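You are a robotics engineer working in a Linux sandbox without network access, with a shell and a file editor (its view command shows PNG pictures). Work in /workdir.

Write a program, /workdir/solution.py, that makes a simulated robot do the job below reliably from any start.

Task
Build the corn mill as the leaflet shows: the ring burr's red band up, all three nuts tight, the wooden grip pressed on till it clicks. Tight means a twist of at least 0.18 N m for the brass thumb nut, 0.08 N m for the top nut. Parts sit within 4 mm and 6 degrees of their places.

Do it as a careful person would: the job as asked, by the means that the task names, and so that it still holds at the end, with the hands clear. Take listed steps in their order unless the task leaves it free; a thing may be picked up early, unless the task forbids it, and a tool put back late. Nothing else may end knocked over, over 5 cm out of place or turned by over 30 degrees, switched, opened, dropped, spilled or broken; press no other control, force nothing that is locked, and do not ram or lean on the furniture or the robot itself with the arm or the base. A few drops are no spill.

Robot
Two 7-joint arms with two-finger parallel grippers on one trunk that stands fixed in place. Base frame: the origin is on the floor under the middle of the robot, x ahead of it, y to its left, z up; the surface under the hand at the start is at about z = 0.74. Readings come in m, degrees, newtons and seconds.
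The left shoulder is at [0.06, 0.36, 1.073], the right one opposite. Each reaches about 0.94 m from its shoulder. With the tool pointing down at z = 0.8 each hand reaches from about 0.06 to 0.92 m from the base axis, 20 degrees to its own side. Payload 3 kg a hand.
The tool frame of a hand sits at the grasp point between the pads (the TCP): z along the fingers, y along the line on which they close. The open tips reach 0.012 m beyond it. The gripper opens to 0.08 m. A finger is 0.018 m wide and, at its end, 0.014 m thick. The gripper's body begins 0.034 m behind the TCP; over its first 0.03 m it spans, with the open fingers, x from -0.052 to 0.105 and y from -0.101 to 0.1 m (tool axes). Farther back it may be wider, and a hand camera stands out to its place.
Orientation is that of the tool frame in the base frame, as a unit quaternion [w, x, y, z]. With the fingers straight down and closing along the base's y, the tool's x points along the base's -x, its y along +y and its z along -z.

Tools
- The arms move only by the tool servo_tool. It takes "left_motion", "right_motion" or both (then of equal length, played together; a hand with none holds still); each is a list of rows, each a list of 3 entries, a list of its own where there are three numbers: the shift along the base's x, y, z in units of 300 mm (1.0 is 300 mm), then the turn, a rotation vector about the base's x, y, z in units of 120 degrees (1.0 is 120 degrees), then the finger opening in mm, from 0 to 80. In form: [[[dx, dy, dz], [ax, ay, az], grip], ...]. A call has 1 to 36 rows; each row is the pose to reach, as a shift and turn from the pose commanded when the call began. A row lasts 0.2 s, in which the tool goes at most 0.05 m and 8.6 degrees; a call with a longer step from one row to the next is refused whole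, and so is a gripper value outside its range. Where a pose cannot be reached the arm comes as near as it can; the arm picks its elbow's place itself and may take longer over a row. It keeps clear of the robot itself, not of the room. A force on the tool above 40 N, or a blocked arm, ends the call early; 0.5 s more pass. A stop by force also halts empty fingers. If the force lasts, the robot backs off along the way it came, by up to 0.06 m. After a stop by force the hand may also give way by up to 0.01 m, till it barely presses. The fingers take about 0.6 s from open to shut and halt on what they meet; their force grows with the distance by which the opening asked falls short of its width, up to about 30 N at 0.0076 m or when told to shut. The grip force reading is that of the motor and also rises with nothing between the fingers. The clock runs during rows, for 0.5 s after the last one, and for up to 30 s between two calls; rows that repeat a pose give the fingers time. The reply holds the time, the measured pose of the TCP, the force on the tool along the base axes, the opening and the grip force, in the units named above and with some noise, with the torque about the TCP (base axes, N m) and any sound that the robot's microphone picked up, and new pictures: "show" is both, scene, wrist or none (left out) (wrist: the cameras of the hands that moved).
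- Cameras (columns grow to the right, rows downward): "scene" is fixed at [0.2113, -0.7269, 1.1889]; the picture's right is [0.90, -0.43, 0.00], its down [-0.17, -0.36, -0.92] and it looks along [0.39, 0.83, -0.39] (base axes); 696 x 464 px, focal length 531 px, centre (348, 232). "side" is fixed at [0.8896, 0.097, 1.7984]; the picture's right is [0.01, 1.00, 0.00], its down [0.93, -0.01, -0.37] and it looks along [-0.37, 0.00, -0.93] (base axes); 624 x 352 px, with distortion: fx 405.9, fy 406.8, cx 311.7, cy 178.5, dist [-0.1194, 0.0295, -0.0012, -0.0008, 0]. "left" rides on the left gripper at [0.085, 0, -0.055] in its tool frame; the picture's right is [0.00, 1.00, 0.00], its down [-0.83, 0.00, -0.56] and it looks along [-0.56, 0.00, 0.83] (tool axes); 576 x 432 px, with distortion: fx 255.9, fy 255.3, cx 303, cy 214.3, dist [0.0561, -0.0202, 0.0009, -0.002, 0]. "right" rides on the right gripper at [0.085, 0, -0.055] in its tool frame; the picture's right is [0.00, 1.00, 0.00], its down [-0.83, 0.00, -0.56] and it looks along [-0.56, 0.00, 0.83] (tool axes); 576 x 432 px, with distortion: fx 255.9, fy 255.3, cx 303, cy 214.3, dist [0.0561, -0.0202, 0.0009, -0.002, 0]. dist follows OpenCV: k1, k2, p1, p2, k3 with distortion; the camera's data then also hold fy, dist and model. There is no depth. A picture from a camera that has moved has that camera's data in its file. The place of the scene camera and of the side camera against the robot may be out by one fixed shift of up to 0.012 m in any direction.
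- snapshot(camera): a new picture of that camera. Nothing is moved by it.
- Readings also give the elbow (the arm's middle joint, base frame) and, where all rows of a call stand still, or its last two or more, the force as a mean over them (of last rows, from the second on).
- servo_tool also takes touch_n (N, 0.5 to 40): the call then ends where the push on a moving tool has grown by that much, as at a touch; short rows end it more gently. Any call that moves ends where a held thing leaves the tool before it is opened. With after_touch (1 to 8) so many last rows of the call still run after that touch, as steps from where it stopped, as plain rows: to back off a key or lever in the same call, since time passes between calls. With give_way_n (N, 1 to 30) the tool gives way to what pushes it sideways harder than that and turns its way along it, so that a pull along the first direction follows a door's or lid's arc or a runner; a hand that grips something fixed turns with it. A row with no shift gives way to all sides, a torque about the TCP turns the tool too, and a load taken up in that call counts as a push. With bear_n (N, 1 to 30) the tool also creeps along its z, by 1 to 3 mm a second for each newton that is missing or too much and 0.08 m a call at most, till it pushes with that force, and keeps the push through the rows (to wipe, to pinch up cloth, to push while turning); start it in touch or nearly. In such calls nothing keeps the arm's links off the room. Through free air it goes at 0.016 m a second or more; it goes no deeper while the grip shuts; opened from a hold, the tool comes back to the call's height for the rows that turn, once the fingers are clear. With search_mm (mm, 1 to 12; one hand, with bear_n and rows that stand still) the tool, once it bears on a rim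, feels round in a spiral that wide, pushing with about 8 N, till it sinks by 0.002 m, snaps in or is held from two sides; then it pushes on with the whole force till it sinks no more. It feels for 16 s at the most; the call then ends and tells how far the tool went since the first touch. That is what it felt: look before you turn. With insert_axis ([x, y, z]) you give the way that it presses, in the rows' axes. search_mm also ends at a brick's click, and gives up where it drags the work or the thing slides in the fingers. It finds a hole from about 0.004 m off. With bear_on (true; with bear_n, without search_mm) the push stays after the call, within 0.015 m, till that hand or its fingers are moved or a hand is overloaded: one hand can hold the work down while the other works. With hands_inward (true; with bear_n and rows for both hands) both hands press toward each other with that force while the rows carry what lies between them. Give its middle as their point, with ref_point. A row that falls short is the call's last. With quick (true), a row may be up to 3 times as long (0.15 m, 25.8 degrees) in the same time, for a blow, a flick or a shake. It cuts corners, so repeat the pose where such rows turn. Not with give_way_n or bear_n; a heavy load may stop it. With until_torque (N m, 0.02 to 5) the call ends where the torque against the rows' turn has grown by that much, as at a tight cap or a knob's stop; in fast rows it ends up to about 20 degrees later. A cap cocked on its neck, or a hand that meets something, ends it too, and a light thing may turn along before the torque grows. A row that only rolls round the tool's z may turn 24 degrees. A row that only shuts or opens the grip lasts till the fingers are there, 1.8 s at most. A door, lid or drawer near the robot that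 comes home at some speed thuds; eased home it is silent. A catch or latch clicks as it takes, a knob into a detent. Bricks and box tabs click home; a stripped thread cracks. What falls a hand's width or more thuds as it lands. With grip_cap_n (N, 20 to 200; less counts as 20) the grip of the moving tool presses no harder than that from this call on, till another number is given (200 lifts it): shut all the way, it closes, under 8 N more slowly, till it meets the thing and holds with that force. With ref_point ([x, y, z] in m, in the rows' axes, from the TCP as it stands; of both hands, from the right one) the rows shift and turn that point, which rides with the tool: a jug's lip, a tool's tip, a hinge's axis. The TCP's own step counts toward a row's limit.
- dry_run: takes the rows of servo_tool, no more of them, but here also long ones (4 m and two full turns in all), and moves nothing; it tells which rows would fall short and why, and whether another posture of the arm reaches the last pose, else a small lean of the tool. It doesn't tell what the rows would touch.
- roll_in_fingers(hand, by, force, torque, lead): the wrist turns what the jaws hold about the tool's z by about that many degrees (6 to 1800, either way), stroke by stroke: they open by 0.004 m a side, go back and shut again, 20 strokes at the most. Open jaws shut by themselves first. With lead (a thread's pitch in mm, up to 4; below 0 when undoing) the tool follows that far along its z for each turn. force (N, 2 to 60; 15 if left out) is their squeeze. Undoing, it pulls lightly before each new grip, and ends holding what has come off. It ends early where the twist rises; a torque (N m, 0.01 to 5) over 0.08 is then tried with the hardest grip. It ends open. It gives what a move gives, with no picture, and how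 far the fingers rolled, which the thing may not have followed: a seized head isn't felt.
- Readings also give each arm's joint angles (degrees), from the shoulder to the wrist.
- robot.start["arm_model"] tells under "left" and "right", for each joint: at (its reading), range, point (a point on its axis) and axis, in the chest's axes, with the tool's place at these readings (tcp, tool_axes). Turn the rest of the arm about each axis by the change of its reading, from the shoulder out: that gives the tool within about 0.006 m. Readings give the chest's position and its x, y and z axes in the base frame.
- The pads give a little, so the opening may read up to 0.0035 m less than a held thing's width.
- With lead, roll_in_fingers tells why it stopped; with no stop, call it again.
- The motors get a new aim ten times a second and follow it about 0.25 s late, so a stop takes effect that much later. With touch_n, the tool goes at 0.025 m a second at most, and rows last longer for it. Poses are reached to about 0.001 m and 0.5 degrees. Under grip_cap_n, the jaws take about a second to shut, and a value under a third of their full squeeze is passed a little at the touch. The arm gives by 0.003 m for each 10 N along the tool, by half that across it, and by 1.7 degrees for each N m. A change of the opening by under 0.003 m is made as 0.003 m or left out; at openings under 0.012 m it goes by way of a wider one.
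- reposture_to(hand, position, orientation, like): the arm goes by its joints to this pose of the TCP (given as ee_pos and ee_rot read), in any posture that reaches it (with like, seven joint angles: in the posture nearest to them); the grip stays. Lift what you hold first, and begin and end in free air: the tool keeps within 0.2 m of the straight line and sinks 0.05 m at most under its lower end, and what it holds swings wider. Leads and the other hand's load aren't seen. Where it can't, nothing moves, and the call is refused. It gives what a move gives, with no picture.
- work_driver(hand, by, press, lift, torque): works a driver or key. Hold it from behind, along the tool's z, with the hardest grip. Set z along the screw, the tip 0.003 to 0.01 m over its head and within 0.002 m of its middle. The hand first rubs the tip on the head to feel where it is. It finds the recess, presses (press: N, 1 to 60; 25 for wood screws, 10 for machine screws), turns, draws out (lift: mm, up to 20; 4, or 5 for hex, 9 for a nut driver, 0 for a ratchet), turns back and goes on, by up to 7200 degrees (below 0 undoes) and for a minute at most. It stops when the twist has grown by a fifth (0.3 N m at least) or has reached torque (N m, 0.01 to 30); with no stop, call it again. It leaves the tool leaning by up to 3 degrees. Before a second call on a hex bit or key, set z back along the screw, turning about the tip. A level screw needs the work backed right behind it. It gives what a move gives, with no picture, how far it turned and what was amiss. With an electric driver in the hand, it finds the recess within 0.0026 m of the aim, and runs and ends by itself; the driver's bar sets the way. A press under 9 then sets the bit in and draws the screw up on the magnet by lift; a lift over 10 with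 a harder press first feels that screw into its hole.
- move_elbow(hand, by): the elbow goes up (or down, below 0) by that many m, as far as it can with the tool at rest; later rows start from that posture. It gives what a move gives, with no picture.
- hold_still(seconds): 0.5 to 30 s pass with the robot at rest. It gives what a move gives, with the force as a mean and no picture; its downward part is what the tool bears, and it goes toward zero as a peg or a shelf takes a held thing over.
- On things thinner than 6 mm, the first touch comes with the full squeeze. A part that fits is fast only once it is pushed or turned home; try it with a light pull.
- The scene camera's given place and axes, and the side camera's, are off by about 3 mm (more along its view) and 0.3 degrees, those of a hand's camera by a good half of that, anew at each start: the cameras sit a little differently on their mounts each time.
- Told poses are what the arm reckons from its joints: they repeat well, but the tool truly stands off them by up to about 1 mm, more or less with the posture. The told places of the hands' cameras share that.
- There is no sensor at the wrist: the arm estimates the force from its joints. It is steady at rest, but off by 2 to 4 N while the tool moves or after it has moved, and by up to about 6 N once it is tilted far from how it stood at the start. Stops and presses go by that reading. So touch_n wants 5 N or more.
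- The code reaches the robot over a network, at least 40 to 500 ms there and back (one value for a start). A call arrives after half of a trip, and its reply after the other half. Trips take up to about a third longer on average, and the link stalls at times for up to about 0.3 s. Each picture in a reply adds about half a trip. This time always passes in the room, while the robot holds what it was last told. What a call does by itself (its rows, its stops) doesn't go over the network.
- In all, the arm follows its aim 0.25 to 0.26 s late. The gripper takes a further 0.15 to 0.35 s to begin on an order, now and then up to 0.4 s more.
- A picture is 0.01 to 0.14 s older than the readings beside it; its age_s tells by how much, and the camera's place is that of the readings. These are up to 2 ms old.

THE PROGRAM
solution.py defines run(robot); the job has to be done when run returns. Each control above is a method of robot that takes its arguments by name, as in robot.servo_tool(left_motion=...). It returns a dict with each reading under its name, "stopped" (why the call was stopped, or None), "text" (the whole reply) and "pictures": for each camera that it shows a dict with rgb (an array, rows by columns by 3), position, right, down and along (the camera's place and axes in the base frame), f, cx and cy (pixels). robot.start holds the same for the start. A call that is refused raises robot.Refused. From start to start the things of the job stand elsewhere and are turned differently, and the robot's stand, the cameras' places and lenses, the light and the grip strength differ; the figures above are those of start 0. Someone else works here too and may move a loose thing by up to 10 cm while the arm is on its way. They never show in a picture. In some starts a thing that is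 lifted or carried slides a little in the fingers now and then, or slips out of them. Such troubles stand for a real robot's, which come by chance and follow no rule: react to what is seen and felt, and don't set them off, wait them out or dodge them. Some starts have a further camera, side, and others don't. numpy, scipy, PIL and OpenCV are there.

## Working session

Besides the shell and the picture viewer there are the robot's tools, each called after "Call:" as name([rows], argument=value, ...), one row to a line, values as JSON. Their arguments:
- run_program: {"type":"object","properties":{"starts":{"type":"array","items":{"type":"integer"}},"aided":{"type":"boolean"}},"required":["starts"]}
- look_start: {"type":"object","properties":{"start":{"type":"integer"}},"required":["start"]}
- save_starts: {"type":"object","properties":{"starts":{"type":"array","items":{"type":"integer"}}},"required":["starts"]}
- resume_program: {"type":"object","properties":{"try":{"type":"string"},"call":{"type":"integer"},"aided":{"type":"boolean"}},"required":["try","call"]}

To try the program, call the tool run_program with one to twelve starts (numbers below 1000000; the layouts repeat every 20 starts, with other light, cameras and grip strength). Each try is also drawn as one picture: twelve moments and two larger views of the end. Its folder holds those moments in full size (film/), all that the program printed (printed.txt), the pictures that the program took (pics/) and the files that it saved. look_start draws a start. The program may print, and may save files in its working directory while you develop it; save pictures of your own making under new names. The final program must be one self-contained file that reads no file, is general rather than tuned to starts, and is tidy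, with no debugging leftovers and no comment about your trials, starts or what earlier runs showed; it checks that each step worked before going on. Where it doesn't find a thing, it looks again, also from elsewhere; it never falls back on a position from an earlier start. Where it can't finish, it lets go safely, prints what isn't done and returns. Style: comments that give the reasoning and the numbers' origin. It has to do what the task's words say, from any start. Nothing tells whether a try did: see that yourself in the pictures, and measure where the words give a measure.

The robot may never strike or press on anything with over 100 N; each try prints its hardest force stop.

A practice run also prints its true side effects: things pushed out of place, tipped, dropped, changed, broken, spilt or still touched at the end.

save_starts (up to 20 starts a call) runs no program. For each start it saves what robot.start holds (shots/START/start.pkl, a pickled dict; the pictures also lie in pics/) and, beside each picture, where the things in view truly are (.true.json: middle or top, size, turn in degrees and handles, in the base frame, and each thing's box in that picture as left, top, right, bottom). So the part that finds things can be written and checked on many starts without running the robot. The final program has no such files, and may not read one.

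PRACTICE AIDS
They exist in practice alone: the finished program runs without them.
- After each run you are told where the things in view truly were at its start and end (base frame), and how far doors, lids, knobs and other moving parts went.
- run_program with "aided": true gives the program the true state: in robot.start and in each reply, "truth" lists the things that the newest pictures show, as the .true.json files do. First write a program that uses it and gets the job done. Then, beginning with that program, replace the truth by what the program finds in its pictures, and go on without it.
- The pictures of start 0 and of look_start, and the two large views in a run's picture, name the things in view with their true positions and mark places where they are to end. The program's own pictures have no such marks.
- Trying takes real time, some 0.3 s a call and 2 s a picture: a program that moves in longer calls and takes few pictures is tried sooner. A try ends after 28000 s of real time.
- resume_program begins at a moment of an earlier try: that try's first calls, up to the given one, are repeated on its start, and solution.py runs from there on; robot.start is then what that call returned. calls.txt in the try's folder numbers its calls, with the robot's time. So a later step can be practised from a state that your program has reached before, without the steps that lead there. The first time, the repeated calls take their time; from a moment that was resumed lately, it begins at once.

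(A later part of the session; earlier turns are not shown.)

```bash
cd /workdir; cat src/h_job.py; ls runs/040_start382
```

```text
# ---------------------------------------------------------------- the job

def hold(width, z, x=0, y=0, yaw=0, tilt=0, cost=0.0, spare=0.0):
    return Hold(width, shift(x, y, z) @ hand_down(yaw, tilt), cost, spare)


def small_part(name, shape, tint, width, z):
    """A small round part. Right beside the mill, the leaflet or the arms' columns, the hand has to lean to take it."""
    holds = [hold(width, z, tilt=tilt, cost=cost) for tilt, cost in ((0, 0), (20, 2.5), (-20, 4), (35, 4.5), (10, 5))]
    return Thing(name, shape, tint, 0, holds, waists=[(width, 0, z - 5), (width, 0, z - 9)])


def presses(top, xs=(0,), y=0, yaws=(90,)):
    """The shut finger tips aim 2.5 mm under a part's top, which presses with 5 to 10 N: enough to slide it."""
    return [hold(0, top - 2.5 + reach, x, y, yaw, tilt, cost=abs(x) / 25 + abs(tilt) / 10)
            for x in xs for yaw in yaws for tilt, reach in ((0, 12), (-20, 14.3), (30, 14.9))]


@dataclass
class Seat:
    """Where a part goes: down along the axis of a pin. Heights are in mm, in the pin's axes."""
    pin: Thing
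    entry: float  # where the part first meets the pin
    height: float  # where it comes to rest
    short: float = 0  # the hand would hit the mill on the last mm, so the part is let go this much higher
    slack: float = 3  # how far off its seat it may seem


class Job(Porter):
    """The steps of the leaflet."""

    def __init__(self, robot):
        self.leaflet, self.wall = Thing("leaflet", LEAFLET, symmetry=360), Thing("wall", WALL)
        body = Thing("mill body", BODY, (0.34, -0.28), 360)
        self.posts = [Thing("post", POST, base=body, offset=shift(x, 0, 85)) for x in (-POST_X, POST_X)]
        # The drawer is held near its front, with the palm leaning away from the body.
        self.drawer = Thing("drawer", DRAWER, (0.27, -0.42), 360, [
            hold(55.4, 22, y=y, yaw=yaw, tilt=tilt, cost=(y - 25 + abs(abs(tilt) - 15)) / 20)
            for y in (25, 40) for yaw, tilt in ((90, -15), (-90, 15), (-90, 25), (90, -10))],
            presses(36, y=-3, yaws=(0, 180)))
        # The thin spindle can cling to a pad and lean with it by some 10 mm, so the fingers open wide for it.
        self.block = Thing("peg block", PEG_BLOCK, (0.24, -0.35), 90, slides=[hold(7.8, 121, spare=30)])  # its handle
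        self.block_home = None
        # The spindle's hexagon stands square to its block, so its turn is known but for 30 degrees.
        self.spindle = Thing("spindle", SPINDLE, (0.03, -0.04), 30, [hold(7.8, 115, spare=30)],
                             waists=[(7.8, 0, z) for z in (55, 75, 38, 95, 115)], base=self.block, offset=IN_STAND)
        # Burrs and hopper go far down the spindle. With the hand tilted, that passes between the palm and the camera.
        self.cone = Thing("cone burr", CONE, (0.01, -0.02), 0, [hold(22.1, 30.7, tilt=t) for t in (48, 45, 42, 0)],
                          waists=[(22.1, 0, 26), (35.2, 0, 1)])
        self.ring = Thing("ring burr", RING, (0.03, -0.04), 0, [hold(53.5, 28, tilt=t) for t in (45, 42, 0)],
                          waists=[(53.5, 0, 18), (53.5, 0, 10)])
        self.hopper = Thing("hopper", HOPPER, (0.52, -0.45), 0,
                            [hold(3.6, 53, y=y, tilt=tilt) for y in (47.2, -47.2) for tilt in (40, 0)],
                            waists=[(3.6, 47.2, 53), (3.6, -47.2, 53), (63, 0, 2)])
        self.bridge = Thing("bridge", BRIDGE, (-0.22, -0.21), 180,
                            [hold(21.8, 14, x, cost=abs(x) / 8) for x in (0, 32, -32)], presses(12, (20, -20, 45, -45)))
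        self.thumb_nuts = [small_part("thumb nut", THUMB_NUT, (0.28, -0.97), 24.7, 17) for _ in self.posts]
        self.spacer = small_part("spacer", SPACER, (0.04, -0.09), 18.2, 17)
        self.crank = Thing("crank", CRANK, (0.86, -0.13), 360, [hold(15.3, 13.5, x=32, yaw=yaw) for yaw in (0, 180)],
                           presses(10, (32,), yaws=(90, -90)))
        self.peg = Thing("crank's peg", PEG, base=self.crank, offset=shift(CRANK_ARM))
        self.top_nut = small_part("top nut", TOP_NUT, (0.04, -0.05), 25, 19)
        self.grip = small_part("grip", GRIP, (0.26, -0.39), 26.8, 30)
        # The large and striking things are sought first.
        super().__init__(robot, [self.leaflet, self.wall, body, *self.posts, self.drawer, self.block, self.spindle,
                                 self.hopper, self.bridge, self.crank, *self.thumb_nuts, self.grip, self.ring,
                                 self.cone, self.spacer, self.top_nut], body)

    def steps(self):
        body, spindle, stack = self.mill, self.spindle, self.stack
        yield "find the parts", self.find_all
        yield "put the drawer in", self.insert_drawer
        yield "push the drawer home", self.push_drawer
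        yield "put the peg block back", self.return_block
        yield "fit the spindle", partial(stack, spindle, Seat(body, 65, 50, slack=5))
        # Seen from straight above, the small cone's height shows only roughly.
        yield "fit the cone burr", partial(stack, self.cone, Seat(spindle, 143, 18, short=12, slack=12))
        yield "fit the ring burr", partial(stack, self.ring, Seat(body, 193, 67, short=9))
        yield "fit the hopper", partial(stack, self.hopper, Seat(body, 193, 87))
        yield "fit the bridge", partial(stack, self.bridge, Seat(body, 161, 138, short=11), Seat(spindle, 143, 116))
        for nut, post in zip(self.thumb_nuts, self.posts):
            yield "put a thumb nut on", partial(stack, nut, Seat(post, 76, 71, slack=4))
            yield "tighten that thumb nut", partial(self.tighten_thumb_nut, nut)
        yield "fit the spacer", partial(stack, self.spacer, Seat(spindle, 143, 100))
        yield "fit the crank", partial(stack, self.crank, Seat(spindle, 143, 120))
        yield "put the top nut on", partial(stack, self.top_nut, Seat(spindle, 143, 136.5, slack=4))
        yield "tighten the top nut", self.tighten_top_nut
        yield "point the crank along the bridge", self.point_crank
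        yield "put the grip on", partial(stack, self.grip, Seat(self.peg, 21.3, 13, slack=4))
        yield "press the grip home", self.press_grip

    def find_all(self):
        if self.wall.lost:
            self.survey(self.leaflet, self.wall)
        for thing in self.missing():
            self.find(thing)
        self.block_home = self.block.pose

    def return_block(self):
        """If the block had to make way for the drawer, it goes back while the spindle still gives a hold."""
        for _ in range(3):
            self.find(self.block)
            if not self.slid[self.block] or gap(self.block.pose, self.block_home) < 25 * MM:
                return
            if plan := self.plan_slide(self.block, [self.block_home[:2, 3]]):
                self.clear(plan.pick.blockers, plan.pick.sweep, [self.block])
                self.slide(self.block, plan)
        raise Trouble("the peg block isn't back in its place")

    # -------- the drawer

    def drawer_at(self, y, z=14.0):
        """A pose of the drawer before or in the body. Home is at y = -58; its runners are at z = 14."""
        return self.mill.pose @ shift(0, y, z)

    def check_drawer(self, picture, y):
        """Measures the drawer, which should be in as far as y. Tells by how many mm it isn't."""
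        self.eyes.measure_mill(self.mill, picture)
        self.drawer.pose = self.drawer_at(y + 4)
        found = self.eyes.measure_rise(self.drawer, picture, self.mill.pose[:3, 1] * (-140 - y) * MM)
        if found.support < FOUND:
            raise Trouble("the drawer doesn't show in its opening")
        self.drawer.pose = found.pose
        return y - self.drawer.offset[1, 3] / MM

    def insert_drawer(self):
        """Held by its sides, the drawer goes in by 40 mm before the palm nears the body; there it lies safely."""
        drawer = self.drawer
        arm, _ = self.fetch(drawer, [self.drawer_at(-172, 70), self.drawer_at(-172), self.drawer_at(-108)], [np.eye(4)])
        picture = self.eyes.look(arm)
        self.eyes.measure_mill(self.mill, picture)
        self.eyes.review(picture, self.mill)
        for z in (15.3, 14, 16.5):  # the opening is 2.7 mm higher than the drawer
            arm.put(self.drawer_at(-164, 24), 5, touch_n=TOUCH)
            self.aim(arm, self.mill)
            arm.sink(self.drawer_at(-164, z))
            arm.advance(self.drawer_at(-115, z) @ inverse(drawer.offset))
            if gap(drawer.pose, self.drawer_at(-115, z)) < 8 * MM:
                break
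            arm.put(self.drawer_at(-164, z), 5)
        else:
            raise Trouble("the drawer doesn't go into its opening")
        arm.let_go(self.mill)
        drawer.pose = self.drawer_at(-115)
        arm.move(raised(arm.pose, 45), 15)

    def push_drawer(self):
        """The fingers push the front on both sides of the knob; they touch it with the tool 24 mm before the drawer."""
        start = self.drawer.offset[1, 3] / MM - 40
        stations = [(start, 90), (start, 38), (-80, 38)]
        hands = [hand_down(yaw, tilt) for yaw, tilt in ((90, -15), (-90, 15), (-90, 25), (90, -10))]
        options = self.planner.options(self.arms, [[self.drawer_at(*at) @ hand for at in stations] for hand in hands],
                                       30, ignore=[self.drawer])
        if not options:
            raise Trouble("no hand gets at the drawer's front")
        arm, hand = options[0].arm, hands[options[0].number]
        self.planner.start(options[0])
        arm.set_grip(30)
        self.eyes.measure_mill(self.mill, self.eyes.look(arm))
        if arm.advance(self.drawer_at(start, 38) @ hand) > 3:
            arm.move(self.drawer_at(start, 90) @ hand)
            self.check_drawer(self.eyes.look(arm), -115)
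            raise Trouble("the hand met something before the drawer")
        if arm.advance(self.drawer_at(-88, 38) @ hand) < 3:  # the last mm go slowly, so that it comes home gently
            arm.move(self.drawer_at(-79, 38) @ hand, 1.5, touch_n=TOUCH)
        arm.move(moved(arm.pose, -15 * MM * self.mill.pose[:3, 1]))
        arm.move(self.drawer_at(-110, 90) @ hand)
        self.drawer.pose = self.drawer_at(-58)
        if self.check_drawer(self.eyes.look(arm), -58) > 2.5:
            raise Trouble("the drawer isn't home")

    # -------- parts that go onto a pin

    def aim(self, arm, pin):
        """Measures the mill, the held part and the pin in one picture, so that the camera's errors cancel."""
        picture = self.eyes.look(arm)
        self.eyes.measure_mill(self.mill, picture)
        self.eyes.measure_load(arm.held, picture)
        if pin is self.peg:
            self.eyes.measure_crank(self.crank, picture)
        elif pin is not self.mill and not self.eyes.measure_pin(pin, picture):
            # The part hides the pin's top. For a look, the hand steps aside with a bar, and back with a round part.
            hand, side = hand_shape(round(arm.opening)), arm.pose[:3, 1]
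            steps = [side, -side] if arm.held.symmetry else [np.cross(side, UP)]
            arm.move(max((moved(arm.pose, 25 * MM * step) for step in steps),
                         key=lambda tool: self.planner.room(hand, tool)), touch_n=TOUCH)
            self.eyes.measure_pin(pin, self.eyes.look(arm))

    def turn_in_crank(self, arm, seat):
        """The crank's hexagon has some 15 degrees of play each way, so few tries meet the spindle's."""
        for yaw in (0, 30, 15, -15):
            axis = moved(seat.pin.pose, np.r_[(self.crank.pose - seat.pin.pose @ shift(z=131))[:2, 3], 0])
            arm.put(axis @ shift(z=132) @ turn("z", yaw), 5)
            if arm.sink(axis @ shift(z=seat.height - 1) @ turn("z", yaw)):
                arm.put(spun(self.crank.pose, -yaw, self.crank.pose[:3, 3]), 5)
                return True
            arm.move(raised(arm.pose, 2))
        return False

    def thread(self, arm, seats, twist):
        """Takes the held part from above a pin down to its seat."""
        part = arm.held
        self.aim(arm, seats[0].pin)
        for seat in seats:
            def at(height, seat=seat):
                return seat.pin.pose @ shift(z=height) @ twist

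            if arm.put(at(seat.entry + 4), 5, touch_n=TOUCH + 2):
                raise Trouble(f"the {part.name} met something over the mill")
            arm.put(between(part.pose, at(seat.entry + 4), 0.5))  # the joints stick a little, and then overshoot
            if part is self.crank:
                done = arm.lower(at(132)) and self.turn_in_crank(arm, seat)
            else:
                done = arm.lower(at(seat.height + (seat.short or -1)))
            if not done:
                raise Trouble(f"the {part.name} doesn't go down")

    def check_seat(self, arm, part, seat):
        """Sees that a part sits where it should: from where the hand is, and in doubt from other sides."""
        fits = []
        for count in range(3):
            picture = self.view(part.pose[:3, 3], 0.2, (10, -10)) if count else self.eyes.look(arm)
            if picture:
                self.eyes.measure_mill(self.mill, picture)
                self.eyes.measure_pin(self.spindle, picture)
                fits.append(self.eyes.measure_rise(part, picture, UP * (seat.entry - seat.height) * MM))
                if fits[-1].support > SEATED and fits[-1].pose[2, 3] - part.pose[2, 3] < seat.slack * MM:
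                    return
        found = max(fits, key=support_of)
        if found.support < FOUND:
            part.lose()
            raise Trouble(f"the {part.name} doesn't show on the mill")
        part.pose = found.pose
        raise Trouble(f"the {part.name} hangs over its seat")

    @staticmethod
    def retreat(arm):
        arm.move(raised(arm.pose, max(45, (FINGERS_ABOVE_MILL - arm.pose[2, 3]) / MM)), 15)

    def stack(self, part, seat, *before):
        """Fits a part onto a pin; `before` is another pin that it has to pass first."""
        seats = [*before, seat]
        way = [each.pin.pose @ shift(z=z) for each in seats for z in (each.entry + 4, each.height + each.short)]
        arm, twist = self.fetch(part, [raised(way[0], 21), *way], part.turns)
        with suppress(Slip):  # what slips out over its pin may well land on its seat
            self.thread(arm, seats, twist)
        arm.held = None
        arm.set_grip(arm.release)
        part.ride_on(seat.pin)
        part.offset = shift(z=seat.height)
        if part is self.bridge:
            part.offset = part.offset @ twist
        if part is self.crank:
            part.offset = part.offset @ turn("y", 4)  # it droops till its end lies on the thumb nut
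        self.retreat(arm)
        self.check_seat(arm, part, seat)

    # -------- nuts and grip

    def reach(self, part, sweep=0):
        """Takes upright open fingers round a part on the mill, with room to roll clockwise by so many degrees."""
        plan = cheapest(self.picks(part, part.holds[0], self.arms,
                                   lambda tool: [tool @ turn("z", roll) for roll in range(30, sweep + 1, 30)]))
        if plan is None:
            raise Trouble(f"no hand gets at the {part.name} on the mill")
        self.surround(part, plan)
        return plan.pick.arm, plan.hold

    def centre_on(self, arm, nut, hold):
        """Sees how far down a nut is, and centres the open fingers on it. Gives its height on its pin in mm."""
        picture = self.eyes.look(arm)
        self.eyes.measure_mill(self.mill, picture)
        found = self.eyes.measure_rise(nut, picture, -UP * 4 * MM)
        if found.support < FOUND:
            raise Trouble(f"the {nut.name} doesn't show between the fingers")
        nut.offset = shift(z=(inverse(nut.base.pose) @ found.pose)[2, 3] / MM)
        arm.move(moved(hand_down(yaw_of(arm.pose) + 180), found.pose[:3, 3] + UP * hold.tool[2, 3]))
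        return nut.offset[2, 3] / MM

    def tighten_thumb_nut(self, nut):
        """Six turns of 1 mm take it down to the bridge. The wrist's twist is a rough reading, hence 0.25 N m."""
        arm, hold = self.reach(nut, 150)
        for _ in range(7):
            text = arm.call("roll_in_fingers", hand=arm.side, by=720, force=30, lead=1.0, torque=0.25)["text"]
            arm.set_grip(hold.opening)
            slips_at = re.search(r"slip, at about ([\d.]+)", text)
            firm = "rose to the torque" in text or slips_at and float(slips_at[1]) > 0.2
            if self.centre_on(arm, nut, hold) < 67.5 and firm:
                nut.offset = shift(z=65)
                self.retreat(arm)
                return
        raise Trouble("the thumb nut doesn't get tight")

    @staticmethod
    def stroke(arm, degrees, press=0.0):
        """Shuts, turns the top nut clockwise and opens again, pressing it down by so many mm of the arm's give."""
        arm.set_grip(0)
        arm.nudge(-UP * press)
        arm.roll(degrees, sink=bool(press) * degrees / 360)
        arm.nudge(UP * press)
        arm.set_grip(36)
        arm.roll(-degrees)

    def hard_stroke(self, arm):
        """A stroke of 50 degrees with 25 N down and 16 N toward the mill's front, where its base is longest.

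        The fingers close along the sideways push, as they couldn't hold both by friction, and lean with it. Either
        force brakes the spindle by about 0.003 N m a newton. Tells that brake's twist.
        """
        front = -self.mill.pose[:3, 1]
        lead = (yaw_of(arm.pose) - yaw_of(self.mill.pose) - 25) % 180
        arm.roll(lead)
        arm.servo([(np.zeros(3), 3 * np.cross(UP, front))])
        free = arm.force
        arm.set_grip(0)
        arm.press(-25 * UP, free)
        arm.press(-25 * UP + 16 * front, free)
        with suppress(Trouble):  # a stop by force only leaves the brake weak
            arm.roll(50, 6, sink=1.7)  # the pads creep down the nut meanwhile
        brake = 0.003 * (arm.force - free) @ (UP - front)
        arm.press(-15 * UP, free)
        arm.press(np.zeros(3), free)
        arm.set_grip(36)
        arm.roll(-lead - 50)
        return brake

    def crank_bearing(self, arm):
        """Degrees from the mill's x to the crank. The nut hides it when it points away, so the hand rolls to see."""
        for roll in (0, 120, 240):
            arm.roll(roll)
            shows = self.eyes.measure_crank(self.crank, self.eyes.look(arm))
            arm.roll(-roll)
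            if shows:
                return yaw_of(inverse(self.mill.pose) @ self.crank.pose)
        raise Trouble("the crank doesn't show on the spindle")

    def tighten_top_nut(self):
        """The spindle turns freely, and the crank's hexagon slips under 0.08 N m; but pressed, the spindle is braked
        in its bearings. The nut is as tight as that brake is strong once it takes the crank along."""
        nut = self.top_nut
        arm, hold = self.reach(nut, 240)
        height, bearing = self.centre_on(arm, nut, hold), self.crank_bearing(arm)
        for _ in range(12):  # six turns of 1 mm take it down to the crank, at 130 mm
            for _ in range(3 if height > 133.5 else 1):
                self.stroke(arm, 240, 3.5)
            height, before, bearing = self.centre_on(arm, nut, hold), bearing, self.crank_bearing(arm)
            if abs(wrap(bearing - before)) > 30 and height < 133.5:
                break
        proofs = 0
        for _ in range(8):  # the brake's strength wavers, and the nut keeps the best of it
            brake = self.hard_stroke(arm)
            height, before, bearing = self.centre_on(arm, nut, hold), bearing, self.crank_bearing(arm)
            proofs += brake > 0.1 and wrap(before - bearing) > 15 and height < 133.5
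            if proofs == 3:
                nut.offset = shift(z=130)
                return self.retreat(arm)
        raise Trouble("the top nut doesn't get tight")

    def point_crank(self):
        """Turned on by its nut, the crank goes back over the thumb nut, which bears it when the grip is pressed on."""
        arm, hold = self.reach(self.top_nut, 240)
        for _ in range(10):
            self.centre_on(arm, self.top_nut, hold)
            bearing = self.crank_bearing(arm)
            if abs(bearing) < 2:  # 2.7 mm at the peg
                self.top_nut.offset = shift(z=130)
                return self.retreat(arm)
            left = bearing % 360
            self.stroke(arm, min(240, left - 15 if left > 40 else left))
        raise Trouble("the crank doesn't stop over the thumb nut")

    def press_grip(self):
        """It snaps on at 15 to 18 N; at 30 N the fingers would slide on it."""
        if abs(yaw_of(inverse(self.mill.pose) @ self.crank.pose)) > 5:  # trouble with the grip has turned it
            self.point_crank()
        arm, hold = self.reach(self.grip)
        free, arm.clicked = arm.push, False
        arm.set_grip(0)
        for force in (22, 28):
            arm.stay(15, bear_n=force)
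            if arm.clicked:
                break
        arm.unload(free)
        arm.set_grip(hold.release)
        self.retreat(arm)
        if not arm.clicked:
            raise Trouble("the grip didn't click")
        self.grip.offset = shift(z=10)
        self.check_seat(arm, self.grip, Seat(self.peg, 21.3, 10))

    # -------- the whole

    def attempt(self, step):
        """Does a step, and after trouble tries it again. Gives the last trouble if it stays undone."""
        trouble = None
        self.tries.clear()
        for _ in range(8):
            try:
                if trouble:
                    self.recover()
                    for thing in self.things:  # no way is safe till these are found
                        if thing.pose is not None and (thing is self.mill or thing.fell):
                            self.find(thing)
                step()
                return None
            except Trouble as newest:
                trouble = newest
                print(f"Trouble: {trouble}.")
        return trouble

    def clear_hands(self):
        """Whatever went before, the hands let go and leave. A part that finds no place is lowered till it rests."""
        for _ in range(3):
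            with suppress(Trouble):
                self.recover()
        for arm in self.arms:
            with suppress(Trouble):
                if arm.held:
                    arm.sink(raised(arm.held.pose, -arm.held.shape.height(arm.held.pose) / MM))
                    arm.let_go()
                    self.retreat(arm)
                self.planner.park(arm)


def run(robot):
    job = Job(robot)
    steps = list(job.steps())
    for number, (name, step) in enumerate(steps):
        if trouble := job.attempt(step):
            print(f"Stopped, as {trouble}. Not done: {', '.join(name for name, _ in steps[number:])}.")
            break
    else:
        print("The mill is built.")
    job.clear_hands()
calls.txt
film
film.png
log.pkl
notes.txt
pics
printed.txt
solution.py
state_0.pkl
state_108.pkl
state_140.pkl
state_16.pkl
state_167.pkl
state_193.pkl
state_225.pkl
state_253.pkl
state_283.pkl
state_308.pkl
state_336.pkl
state_364.pkl
state_432.pkl
state_478.pkl
state_667.pkl
state_69.pkl
state_700.pkl
state_728.pkl
state_85.pkl
```

```bash
cd /workdir; cat src/a_geometry.py src/b_shapes.py
```

```text
"""Build the corn mill of the leaflet with a two-armed robot."""
import math
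import re
from collections import Counter
from contextlib import suppress
from dataclasses import dataclass, replace
from functools import cached_property, lru_cache, partial
from itertools import chain, pairwise, product

import cv2
import numpy as np
from scipy import ndimage
from scipy.sparse.csgraph import dijkstra
from scipy.spatial.distance import cdist
from scipy.spatial.transform import Rotation

MM = 0.001
TABLE = 0.74  # height of the work top
UP = np.array([0.0, 0.0, 1.0])


# ---------------------------------------------------------------- poses (4 x 4 matrices, metres)

def turn(axis, degrees):
    """A pure rotation about one of the axes "x", "y", "z"."""
    pose = np.eye(4)
    pose[:3, :3] = Rotation.from_euler(axis, degrees, degrees=True).as_matrix()
    return pose


def shift(x=0.0, y=0.0, z=0.0):
    """A pure translation, given in mm like all sizes of the parts."""
    pose = np.eye(4)
    pose[:3, 3] = np.array([x, y, z]) * MM
    return pose


def moved(pose, offset):
    """The pose, shifted along the base's axes."""
    result = pose.copy()
    result[:3, 3] += offset
    return result


def raised(pose, mm):
    return moved(pose, UP * mm * MM)


def spun(pose, degrees, centre):
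    """The pose, turned about the vertical through a point."""
    return moved(turn("z", degrees) @ moved(pose, -centre), centre)


def on_table(x, y, yaw=0.0):
    return moved(turn("z", yaw), [x, y, TABLE])


def inverse(pose):
    result = np.eye(4)
    result[:3, :3] = pose[:3, :3].T
    result[:3, 3] = -pose[:3, :3].T @ pose[:3, 3]
    return result


def apply(pose, points):
    return points @ pose[:3, :3].T + pose[:3, 3]


def yaw_of(pose):
    return math.degrees(math.atan2(pose[1, 0], pose[0, 0]))


def lean_of(pose):
    """Degrees between the pose's z and the vertical."""
    return math.degrees(math.acos(np.clip(pose[2, 2], -1, 1)))


def wrap(degrees, period=360.0):
    return (degrees + period / 2) % period - period / 2


def rotation_between(start, end):
    """Rotation vector (degrees, base axes) that turns one pose's axes into the other's."""
    return Rotation.from_matrix(end[:3, :3] @ start[:3, :3].T).as_rotvec(degrees=True)


def gap(a, b):
    return float(np.linalg.norm(a[:3, 3] - b[:3, 3]))


def unit(vectors):
    return vectors / np.maximum(np.linalg.norm(vectors, axis=-1, keepdims=True), 1e-12)


def across(direction):
    """Two unit vectors at right angles to a direction and to each other."""
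    return np.linalg.svd(direction[None])[2][1:]


def hand_down(yaw=0.0, tilt=0.0):
    """Fingers down; at yaw 0 the camera is on the robot's side. A positive tilt lifts the camera over the fingers."""
    return turn("z", yaw) @ turn("y", tilt + 180)


def between(start, end, share):
    """The pose that lies that share of the straight way from one pose to another."""
    pose = moved(start, share * (end[:3, 3] - start[:3, 3]))
    pose[:3, :3] = Rotation.from_rotvec(share * rotation_between(start, end), degrees=True).as_matrix() @ start[:3, :3]
    return pose
# ---------------------------------------------------------------- solids
# Each solid gives its signed distance (for clearances and for what hides what) and its edges as seen from an eye.

def line(start, end, step):
    """Points along a straight edge, with their tangents."""
    start, end = np.asarray(start, float), np.asarray(end, float)
    count = max(1, round(np.linalg.norm(end - start) / step))
    share = (np.arange(count)[:, None] + 0.5) / count
    return np.c_[start + share * (end - start), np.tile(unit(end - start), (count, 1))]


class Box:
    def __init__(self, x, y, z):
        self.low, self.high = np.array([x, y, z], float).T * MM
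        self.centre, self.half = (self.low + self.high) / 2, (self.high - self.low) / 2

    def distance(self, points):
        over = np.abs(points - self.centre) - self.half
        return np.linalg.norm(np.maximum(over, 0), axis=-1) + np.minimum(over.max(-1), 0)

    def edges(self, eye, step):
        return np.vstack([line(*(self.centre + self.half * np.roll([end, a, b], axis) for end in (-1, 1)), step)
                          for axis, a, b in product(range(3), (-1, 1), (-1, 1))])


class Lathe:
    """A turned solid. Its closed profile of (radius, height) points runs up the outside and down the inside."""

    def __init__(self, profile):
        self.profile = np.array(profile, float) * MM
        reach, heights = self.profile[:, 0].max(), self.profile[:, 1]
        self.low, self.high = np.array([[-reach, -reach, heights.min()], [reach, reach, heights.max()]])
        sides = np.stack([self.profile, np.roll(self.profile, -1, 0)], 1)
        self.sides = sides[sides[:, :, 0].max(1) > 0]

    def distance(self, points):
        r, z = np.hypot(points[..., 0], points[..., 1])[..., None], points[..., 2:]
        (r0, z0), (dr, dz) = self.sides[:, 0].T, (self.sides[:, 1] - self.sides[:, 0]).T
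        share = np.clip(((r - r0) * dr + (z - z0) * dz) / (dr * dr + dz * dz), 0, 1)
        nearest = np.sqrt(((r - r0 - share * dr) ** 2 + (z - z0 - share * dz) ** 2).min(-1))
        crossed = ((z0 > z) != (z0 + dz > z)) & (r < r0 + (z - z0) * dr / np.where(dz == 0, 1, dz))
        return np.where(crossed.sum(-1) % 2, -nearest, nearest)

    def edges(self, eye, step):
        found = []
        for r, z in self.profile[self.profile[:, 0] > 0]:
            a = np.linspace(0, 2 * np.pi, max(8, round(2 * np.pi * r / step)), endpoint=False)
            found.append(np.c_[r * np.cos(a), r * np.sin(a), z + 0 * a, -np.sin(a), np.cos(a), 0 * a])
        for (r0, z0), (r1, z1) in self.sides[self.sides[:, 1, 1] - self.sides[:, 0, 1] > 1.5 * MM]:
            # The two lines along which the line of sight grazes this band of the outside.
            cosine = (r0 + (r1 - r0) / (z1 - z0) * (eye[2] - z0)) / max(np.hypot(eye[0], eye[1]), 1e-6)
            for sign in (-1, 1) if abs(cosine) < 1 else ():
                a = math.atan2(eye[1], eye[0]) + sign * math.acos(cosine)
                c, s = math.cos(a), math.sin(a)
                found.append(line([r0 * c, r0 * s, z0], [r1 * c, r1 * s, z1], step))
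        return np.vstack(found)


class Hexagon:
    """An upright six-sided prism with two flats across x."""

    def __init__(self, across_flats, bottom, top):
        self.half, self.bottom, self.top = across_flats / 2 * MM, bottom * MM, top * MM
        angles = np.radians([0, 60, 120])
        self.normals = np.array([np.cos(angles), np.sin(angles)])
        reach = self.half / math.cos(math.pi / 6)
        self.low, self.high = np.array([[-self.half, -reach, self.bottom], [self.half, reach, self.top]])

    def distance(self, points):
        sideways = np.abs(points[..., :2] @ self.normals).max(-1) - self.half
        return np.maximum(sideways, np.maximum(self.bottom - points[..., 2], points[..., 2] - self.top))

    def edges(self, eye, step):
        angles = np.radians(np.arange(30, 391, 60))
        corners = np.c_[np.cos(angles), np.sin(angles)] * self.high[1]
        return np.vstack([line([*a, z], [*b, z], step) for a, b in pairwise(corners) for z in (self.bottom, self.top)]
                         + [line([*a, self.bottom], [*a, self.top], step) for a in corners[1:]])


class Placed:
    """A solid, put at a pose."""

    def __init__(self, solid, pose):
        self.solid, self.pose, self.back = solid, pose, inverse(pose)
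        corners = apply(pose, corners_of(solid))
        self.low, self.high = corners.min(0), corners.max(0)

    def distance(self, points):
        return self.solid.distance(apply(self.back, points))

    def edges(self, eye, step):
        found = self.solid.edges(apply(self.back, eye), step)
        return np.c_[apply(self.pose, found[:, :3]), found[:, 3:] @ self.pose[:3, :3].T]


class Lines:
    """Bare straight edges, which hide nothing."""

    def __init__(self, ends):
        self.ends = np.array(ends, float) * MM
        self.middle = self.ends.mean((0, 1))

    def edges(self, eye, step):
        return np.vstack([line(start, end, step) for start, end in self.ends])

    @staticmethod
    def hides(points, eye, margin):
        return np.zeros(len(points), bool)


def corners_of(solid):
    return np.array(list(product(*zip(solid.low, solid.high))))


def rod(radius, bottom, top, x=0):
    solid = Lathe([(0, bottom), (radius, bottom), (radius, top), (0, top)])
    return Placed(solid, shift(x)) if x else solid


class Shape:
    """Solids, less holes, plus solids that stand in the holes."""

    def __init__(self, solids, holes=(), inserts=()):
        self.solids, self.holes, self.inserts = list(solids), list(holes), list(inserts)
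        self.low = np.min([s.low for s in self.solids], 0)
        self.high = np.max([s.high for s in self.solids], 0)
        self.middle = (self.low + self.high) / 2
        self.radius = float(np.linalg.norm(self.high - self.low) / 2)

    def distance(self, points):
        result = np.min([s.distance(points) for s in self.solids], 0)
        for hole in self.holes:
            # The 0.3 mm keep a hole that ends flush with a face from leaving a skin there.
            result = np.maximum(result, 0.3 * MM - hole.distance(points))
        for insert in self.inserts:
            result = np.minimum(result, insert.distance(points))
        return result

    def seams(self, eye, step):
        found = np.vstack([s.edges(eye, step) for s in self.solids + self.holes + self.inserts])
        return found[np.abs(self.distance(found[:, :3])) < 0.4 * MM]

    def edges(self, eye, step):
        """The seams that show in a picture: where the surface bends by some 20 degrees, or the sight grazes it."""
        found = self.seams(eye, step)
        points, tangents = found[:, :3], found[:, 3:]
        side = unit(np.cross(tangents, eye - points))
        depth = np.cross(side, tangents)
        here, *around = self.distance(points + 0.5 * MM * np.array([0 * side, side, -side, depth, -depth]))
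        rises = (np.array(around) - here) / (0.5 * MM)
        return found[(np.abs(rises.sum(0)) > 0.4) | (rises[2:].min(0) > -0.1)]

    @cached_property
    def outline(self):
        """Points on the seams. Two shapes that collide have such points of one inside the other."""
        points = np.vstack([self.seams(eye, 6 * MM)[:, :3] for eye in np.eye(3)])
        return np.unique(points.round(4), axis=0)

    @cached_property
    def hulls(self):
        return [solid.edges(np.ones(3), 8 * MM)[:, :3] for solid in self.solids]

    @cached_property
    def inside(self):
        """Points within the shape: wherever they show in a picture, it has the shape's colour."""
        step = max(2.5 * MM, self.radius / 16)
        points = np.vstack([list(product(*map(np.arange, solid.low + 1.5 * MM, solid.high, [step] * 3)))
                            for solid in self.solids])
        return points[self.distance(points) < -1.2 * MM]

    def height(self, pose):
        """How far its lowest point is over the table."""
        return (self.outline @ pose[2, :3]).min() + pose[2, 3] - TABLE

    def upright(self, pose):
        """Does it stand straight, as far as a fit can tell? A small part that does may seem to lean by 9 degrees."""
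        return math.radians(lean_of(pose)) * self.radius < 5 * MM

    def laid(self, attitude, place):
        """Its pose on the table, turned like `attitude` and with its middle over a place."""
        pose = moved(attitude, np.r_[place[:2], TABLE] - apply(attitude, self.middle))
        return moved(pose, -UP * self.height(pose))

    def nearest(self, points, far):
        """The least distance of a set of points (or of each of several sets) from the shape, up to `far`."""
        near = ((points > self.low - far) & (points < self.high + far)).all(-1)
        distances = np.full(near.shape, far)
        if near.any():
            distances[near] = np.minimum(far, self.distance(points[near]))
        return distances.min(-1)

    def hides(self, points, eye, margin):
        """Which rays to the eye come within `margin` of the shape. Each is walked in steps as long as it is free."""
        way = unit(eye - points)
        with np.errstate(divide="ignore", invalid="ignore"):
            a, b = (self.low - margin - points) / way, (self.high + margin - points) / way
        walked = np.maximum(np.nanmax(np.minimum(a, b), 1), 1.2 * MM)
        leaves = np.minimum(np.nanmin(np.maximum(a, b), 1), np.linalg.norm(eye - points, axis=1))
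        hidden = np.zeros(len(points), bool)
        for count in range(24):
            going = np.flatnonzero((walked < leaves) & ~hidden)
            if not len(going):
                break
            free = self.distance(points[going] + way[going] * walked[going, None])
            hidden[going] = free < margin
            walked[going] += np.maximum(free - margin, (1 + 0.25 * count) * MM)
        return hidden


# ---------------------------------------------------------------- the kit
# Sizes in mm, measured in close pictures. Each part's origin is at the bottom of its main axis. The body's x runs
# along its two posts and its drawer opening faces -y.

BODY = Shape(
    [Box((-88, 88), (-115, 70), (0, 12)), Box((-76, 76), (-58, 58), (14, 85))],
    [Lathe([(0, 47), (22.25, 47), (22.25, 67), (27.75, 67), (27.75, 85), (0, 85)]),
     Box((-31, 31), (-58, 45), (14, 47))],
    [Lathe([(5.25, 50), (9, 50), (9, 64), (5.25, 64)])])
POST = Shape([Lathe([(0, 0), (9, 0), (9, 3), (6, 3), (6, 53), (2.85, 53), (2.85, 76), (0, 76)])])
POST_X = 64  # the two posts stand on the body, this far from the spindle
DRAWER = Shape(
    [Box((-27.6, 27.6), (0, 98), (0, 30.3)), Box((-35.6, 35.6), (-11.5, 0), (0, 36)),
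     Placed(Lathe([(0, 11.5), (4, 11.5), (4, 22), (9.7, 22), (9.7, 31.5), (0, 31.5)]), shift(z=18.5) @ turn("x", 90))],
    [Box((-23.8, 23.8), (4, 94), (4, 30.3))])
PEG_BLOCK = Shape([Box((-30, 30), (-30, 30), (0, 20.7))])
SPINDLE = Shape([Lathe([(0, 0), (3.8, 0), (5, 2), (5, 15), (8, 15), (8, 17.5), (4.7, 17.5), (4.7, 41), (4, 41),
                        (4, 130), (2.85, 130), (2.85, 143), (0, 143)])])
COLLAR, SHAFT = Shape([rod(8, 15, 17.5)]), Shape([rod(4.5, 0, 14.5), rod(4.2, 18, 143)])  # of the spindle
CONE = Shape([Lathe([(0, 0), (17.6, 0), (17.6, 2), (11, 15), (11, 29), (0, 29)])], [Hexagon(10, 0, 29)])
RING = Shape([Lathe([(21, 0), (27.2, 0), (27.2, 26), (26, 28), (21, 28), (17, 11.5)])])
RED_BAND = np.array([turn("z", angle)[:3, :3] @ [27.2, 0, 21.5] for angle in range(0, 360, 10)]) * MM  # on the ring
HOPPER = Shape([Lathe([(28, 0), (31.7, 0), (31.7, 12), (26, 12), (49, 36), (49, 51), (45.8, 51), (45.8, 35.7),
                       (21.5, 9.5), (28, 9.5)])])
BRIDGE = Shape([Box((-78, 78), (-11, 11), (0, 12))],
               [rod(4.75, 0, 12), rod(3.9, 0, 12, -POST_X), rod(3.9, 0, 12, POST_X)])
THUMB_NUT = Shape([Lathe([(3.4, 0), (8.3, 0), (8.3, 4.5), (12.6, 4.5), (12, 14.8), (3.4, 14.8)])])
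SPACER = Shape([Lathe([(4.5, 0), (9.5, 0), (9.5, 20), (5.5, 20), (4.5, 19)])])
CRANK_ARM = 78  # from the crank's hexagon to its peg
PEG = Shape([rod(3, 10, 21.3)])
CRANK = Shape([rod(12, 0, 10), Box((0, CRANK_ARM), (-7.8, 7.8), (0, 10)), rod(11, 0, 10, CRANK_ARM),
               Placed(*PEG.solids, shift(CRANK_ARM))], [Hexagon(7.75, 0, 10)])
TOP_NUT = Shape([Lathe([(3, 0.8), (12.7, 0.8), (13, 13.5), (11, 17.7), (0, 20), (0, 14), (3, 14)])])
GRIP = Shape([Lathe([(3, 0), (10.5, 0), (12.2, 7), (13.7, 16), (14, 22), (13.1, 27.5), (11, 31), (0, 33), (0, 14),
                     (3, 14)])])
# The leaflet's board leans back by 25 degrees from its foot edge, on a stand.
LEAFLET = Shape([Placed(Box((-210, 210), (0, 3), (0, 293)), turn("x", -25)), Box((-195, 195), (100, 193), (0, 180))])
WALL = Shape([Box((0, 100), (-900, 900), (0, 900))])


@lru_cache(maxsize=None)
def finger_shape(opening):
    """Both fingers in the tool's axes, at an opening in whole mm. Behind its pad each finger slants outward."""
    return Shape(Box((-half, half), sorted([side * (opening / 2 + near), side * (opening / 2 + far)]), z)
                 for side in (-1, 1)
                 for half, near, far, z in ((9, 0, 14.5, (-6.5, 12)), (9, 9, 19.5, (-12, -6.5)),
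                                            (9.5, 12, 23, (-18, -12)), (10.5, 13, 27, (-34, -18))))


def pad_edges(opening):
    """The four edges of each black finger tip that the hand's own camera sees sharply."""
    edges = [((9.05, 2.5, 9.2), (9.05, 9, 9.2)), ((-8.25, 2.5, -5.9), (-8.25, 7.5, -5.9)),
             ((9.15, 9.35, 8), (9.15, 9.35, -4.5)), ((6.75, 7.95, -6.25), (-6.25, 7.95, -6.25))]
    return Lines([[(x, side * (opening / 2 + y), z) for x, y, z in edge] for edge in edges for side in (-1, 1)])


@lru_cache(maxsize=None)
def hand_shape(opening):
    return Shape([Box((-19.5, 19.5), (-103, 103), (-105, -34)), Box((-32, 32), (-45, 45), (-110, -66)),  # palm
                  Box((-52, -28), (-17, 17), (-80, -44)),  # the block on its back
                  Box((75, 110), (-13, 13), (-82, -48)),  # the camera and its stalk
                  Placed(rod(6, 0, 54), shift(30, 0, -95) @ turn("y", 68)),
                  Box((-30, 30), (-90, 90), (-150, -110)), rod(46, -290, -110),  # wrist
                  *finger_shape(opening).solids])
```

```bash
cd /workdir; cat src/c_arms.py
```

```text
# ---------------------------------------------------------------- the arms

TOUCH = 6  # N; the force reading is off by up to 4 N while the arm moves


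class Trouble(Exception):
    """A step didn't work; the message says how."""


class Slip(Trouble):
    """The held part has left the fingers."""


class NoWay(Trouble):
    """There is no free way for a move, or the robot refuses it. Nothing has moved."""


class Kinematics:
    """One arm's geometry, from the axes that the robot tells. Joint angles are in radians; all works on batches."""

    def __init__(self, model, chest):
        self.at = np.radians(model["at"])
        self.low, self.high = np.radians(model["range"]).T
        self.points = np.array(model["point"]) + chest
        self.axes = unit(np.array(model["axis"], float))
        self.mirror = np.sign(self.axes[0, 2])  # the left arm is the right one's mirror image
        self.column = np.linspace(self.points[0], self.points[0] - 0.3 * UP, 7)  # what the shoulder stands on
        self.cross = np.array([np.cross(np.eye(3), axis) for axis in self.axes])
        self.tool = moved(np.eye(4), np.array(model["tcp"]) + chest)
        self.tool[:3, :3] = Rotation.from_matrix(np.array(model["tool_axes"]).T).as_matrix()

    def chain(self, joints):
        """The tool's pose, and each joint's point and axis."""
        angle = (np.atleast_2d(joints) - self.at)[..., None, None]
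        steps = np.tile(np.eye(4), angle.shape[:2] + (1, 1))
        steps[..., :3, :3] += np.sin(angle) * self.cross + (1 - np.cos(angle)) * (self.cross @ self.cross)
        steps[..., :3, 3] = self.points - (steps[..., :3, :3] @ self.points[..., None])[..., 0]
        for joint in range(1, 7):
            steps[:, joint] = steps[:, joint - 1] @ steps[:, joint]
        points = (steps[..., :3, :3] @ self.points[..., None])[..., 0] + steps[..., :3, 3]
        return steps[:, 6] @ self.tool, points, (steps[..., :3, :3] @ self.axes[..., None])[..., 0]

    def jacobian(self, joints):
        """The tool's pose and how it follows the joints; a radian of turn weighs like 0.3 m."""
        tool, points, axes = self.chain(joints)
        return tool, np.concatenate([np.cross(axes, tool[:, None, :3, 3] - points), 0.3 * axes], 2).transpose(0, 2, 1)

    def solve(self, poses, seeds, rounds=25, relax=0.0):
        """Damped least squares. With relax, the spare freedom takes the joints off their limits."""
        joints = np.array(seeds, float)
        middle, half = (self.high + self.low) / 2, (self.high - self.low) / 2
        for count in range(rounds):
            tool, jacobian = self.jacobian(joints)
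            twist = Rotation.from_matrix(poses[:, :3, :3] @ tool[:, :3, :3].transpose(0, 2, 1)).as_rotvec()
            error = np.c_[poses[:, :3, 3] - tool[:, :3, 3], 0.3 * twist]
            wish = -((joints - middle) / half) ** 7 * relax * (count < rounds - 6)
            rest = error[..., None] - jacobian @ wish[..., None]
            back = jacobian.transpose(0, 2, 1)
            change = wish + (back @ np.linalg.solve(jacobian @ back + 1e-4 * np.eye(6), rest))[..., 0]
            change /= np.maximum(1, np.abs(change).max(1) / 0.35)[:, None]
            joints = np.clip(joints + change, self.low, self.high)
        return joints, np.linalg.norm(error, axis=1) < 1 * MM

    def strain(self, joints):
        """How awkward postures are: near a joint's limit, a singularity or the arm's own links. About 0 is easy."""
        joints = np.atleast_2d(joints)
        room = np.degrees(np.minimum(joints - self.low, self.high - joints))
        tool, jacobian = self.jacobian(joints)
        weakest = np.linalg.svd(jacobian, compute_uv=False)[:, -1]
        return ((np.maximum(0, 1 - room / 22) ** 2).sum(1) * 6 + np.maximum(0, 1 - weakest / 0.09) ** 2 * 8
                + 0.35 * joints[:, 2] ** 2 + 0.2 * joints[:, 4] ** 2)

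    def postures(self, poses):
        """Six postures for each pose, in six blocks, and their strains (infinite where the pose wasn't reached)."""
        away = poses[:, :3, 3] - self.points[0]
        bearing = np.arctan2(away[:, 1], away[:, 0]) * self.mirror
        # The search starts with the elbow up or swung to either side, and the last joint wound either way.
        seeds = np.radians([[swing, 15, -swing, 130, 0, 45, roll] for swing in (0, -55, 55) for roll in (-140, 40)])
        seeds = (seeds[:, None] + bearing[:, None] * np.eye(7)[0]).reshape(-1, 7)
        joints, reached = self.solve(np.tile(poses, (6, 1, 1)), np.clip(seeds, self.low, self.high), 45, 0.5)
        return joints, np.where(reached, self.strain(joints), np.inf)

    def easiest(self, pose):
        joints, strain = self.postures(pose[None])
        return joints[strain.argmin()]

    def links(self, joints):
        """Centres of the balls that wrap the arm from its shoulder to its last joint.

        Shoulder and elbow are over 0.2 m wide, and the forearm passes the wrist on the inner side, 0.13 m out.
        """
        tool, points, axes = self.chain(joints)
        shoulder, upper, elbow, wrist, flange = (points[:, joint] for joint in (1, 2, 3, 4, 6))
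        ahead, inward = self.mirror * axes[:, 4], self.mirror * axes[:, 5]
        corners = np.stack([shoulder - 0.07 * axes[:, 1], shoulder + 0.07 * axes[:, 1], shoulder, upper,
                            elbow - 0.055 * axes[:, 3], elbow + 0.055 * axes[:, 3], wrist - 0.31 * ahead, wrist,
                            wrist - 0.2 * ahead + 0.03 * inward, wrist + 0.075 * inward, wrist,
                            flange - 0.14 * tool[:, :3, 2]], 1)
        return np.concatenate(np.linspace(corners[:, :-1], corners[:, 1:], 7), 1)

    def balls(self, joints):
        """Centres of balls that wrap the whole arm in one posture, with its column and its hand."""
        hand = apply(self.chain(joints)[0][0], hand_shape(80).outline[::50])
        return np.vstack([self.column, self.links(joints)[0], hand])


class Arm:
    """One arm with its hand. All moves are worked out from the measured pose."""

    def __init__(self, robot, side, readings):
        self.robot, self.side, self.readings = robot, side, readings
        self.kinematics = Kinematics(robot.start["arm_model"][side], np.array(robot.start["chest position"]))
        self.grip = 80.0  # the opening asked for, mm
        self.held = None  # the part in the fingers
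        self.release = 80.0  # the opening that lets go of it
        self.clicked = False  # the microphone picked up a snap
        self.berth = 0.0  # the extra room that its links are given, once they have touched something
        # Where it waits: out on its own side, where the other arm never needs to go.
        sign = -self.kinematics.mirror
        self.parking = self.kinematics.easiest(moved(hand_down(45 * sign), [0.30, 0.70 * sign, 1.15]))

    def reading(self, name):
        return np.array(self.readings[f"{self.side}_{name}"], float)

    @property
    def pose(self):
        pose = moved(np.eye(4), self.reading("ee_pos"))
        pose[:3, :3] = Rotation.from_quat(np.roll(self.reading("ee_rot"), -1)).as_matrix()
        return pose

    @property
    def joints(self):
        return np.radians(self.reading("joint angles"))

    @property
    def opening(self):
        return float(self.reading("gripper_width")) / MM

    @property
    def force(self):
        """The force on the tool, in N. Its zero drifts by a few N from posture to posture."""
        return self.reading("contact_force")

    @property
    def push(self):
        return self.force[2]

    def call(self, control, **arguments):
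        try:
            reply = getattr(self.robot, control)(**arguments)
        except self.robot.Refused as refusal:
            raise NoWay(f"the {self.side} arm can't move so") from refusal
        self.readings.update(reply)
        self.clicked |= bool(re.search("heard.*(snap|click)", reply["text"]))
        if self.held and (self.opening < 1.5 or "left the tool" in (reply["stopped"] or "")):
            part, self.held = self.held, None
            part.lose()
            raise Slip(f"the {part.name} slipped out of the fingers")
        if "leant on" in reply["text"]:
            self.berth += 10 * MM
            raise Trouble(f"the {self.side} arm touched something")
        return reply

    def servo(self, rows, **options):
        """Rows of (shift in m, rotation vector in degrees). Tells whether a stop that the options ask for came."""
        motion = [[list(offset / 0.3), list(twist / 120), float(self.grip)] for offset, twist in rows]
        stopped = self.call("servo_tool", **{f"{self.side}_motion": motion}, **options)["stopped"]
        if stopped and not options:
            raise Trouble(f"the {self.side} arm was stopped: {stopped}")
        return bool(stopped)

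    def move(self, target, step=20.0, **options):
        """Goes straight to a pose, by `step` mm a row (0.2 s)."""
        offset, twist = target[:3, 3] - self.pose[:3, 3], rotation_between(self.pose, target)
        count = max(1, math.ceil(max(np.linalg.norm(offset) / MM / step, np.linalg.norm(twist) / min(8, step))))
        for done in range(0, count, 36):
            shares = np.arange(1, min(36, count - done) + 1) / count
            if self.servo([(offset * share, twist * share) for share in shares], **options):
                return True
        return False

    def put(self, pose, step=20.0, **options):
        """Moves so that the held part gets to a pose."""
        return self.move(pose @ inverse(self.held.offset), step, **options)

    def advance(self, target, step=4.0):
        """Moves till it meets something, and tells the mm that are left. A first stop may be the reading's drift."""
        if self.move(target, step, touch_n=TOUCH) and gap(self.pose, target) > 3 * MM:
            self.move(moved(self.pose, 1.5 * MM * unit(self.pose[:3, 3] - target[:3, 3])))
            self.move(target, step, touch_n=TOUCH)
        return gap(self.pose, target) / MM

    def sink(self, goal):
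        """Lowers the held part straight to a pose, and tells whether it got there."""
        self.advance(goal @ inverse(self.held.offset), 3)
        return self.held.pose[2, 3] - goal[2, 3] < 3.5 * MM

    def lower(self, goal):
        """Like `sink`, but where the part lands on a rim, the hand feels round for the hole.

        A loose pin is dragged along by that, so at last the part is lifted and set down 2 mm to each side.
        """
        part, free = self.held, self.push
        if self.sink(goal):
            return True
        for _ in range(2):
            self.stay(3, bear_n=9, search_mm=4, insert_axis=[0, 0, -1])
            self.unload(free)
            if self.sink(moved(part.pose, UP * min(0, goal[2, 3] - part.pose[2, 3]))):
                return True
        for bearing in range(0, 360, 60):
            aside = moved(goal, 2 * MM * turn("z", bearing)[:3, 0])
            self.move(raised(self.pose, 2))
            self.put(moved(aside, UP * (part.pose[2, 3] - aside[2, 3])), touch_n=2 * TOUCH)
            if self.sink(aside):
                return True
        return False

    def roll(self, degrees, step=24.0, sink=0.0, **options):
        """Turns the downward tool clockwise as seen from above, going down by `sink` mm meanwhile."""
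        if count := math.ceil(abs(degrees) / step):
            shares, axis = np.arange(1, count + 1) / count, self.pose[:3, 2]
            self.servo([(axis * sink * MM * share, axis * degrees * share) for share in shares], **options)

    def nudge(self, offset, **options):
        """Shifts the arm's aim by a few mm, however far the tool follows."""
        if np.any(offset):
            self.servo([(offset * MM * share, np.zeros(3)) for share in (0.5, 1)], **options)

    def stay(self, rows=1, **options):
        return self.servo([(np.zeros(3), np.zeros(3))] * rows, **options)

        self.grip = min(80.0, opening)
        self.stay(2)

    def let_go(self, base=None):
        """Opens the fingers; the part stays on the table, or on another thing."""
        self.held.ride_on(base)
        self.held = None
        self.set_grip(self.release)

    def press(self, force, free):
        """Shifts the arm's aim till the downward tool pushes with a force. `free` is the reading in free air."""
        for _ in range(6):
            missing = force + self.force - free
            if np.linalg.norm(missing) < 2.5:
                break
            self.nudge(np.clip(missing * [0.25, 0.25, 0.42], -7, 7))  # mm for each N: the give of arm and pads

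    def unload(self, free):
        """Rises till the push is back at what it read in free air. The arm gives by 0.3 mm for each N."""
        for _ in range(8):
            if self.push < free + 3.5:
                break
            self.nudge(UP * min(0.3 * (self.push - free), 5))

    def reposture(self, joints):
        pose = self.kinematics.chain(joints)[0][0]
        orientation = np.roll(Rotation.from_matrix(pose[:3, :3]).as_quat(), 1)
        stopped = self.call("reposture_to", hand=self.side, position=list(pose[:3, 3]), orientation=list(orientation),
                            like=list(np.degrees(joints)))["stopped"]
        if stopped:
            raise Trouble(f"the {self.side} arm was stopped on its way: {stopped}")
```

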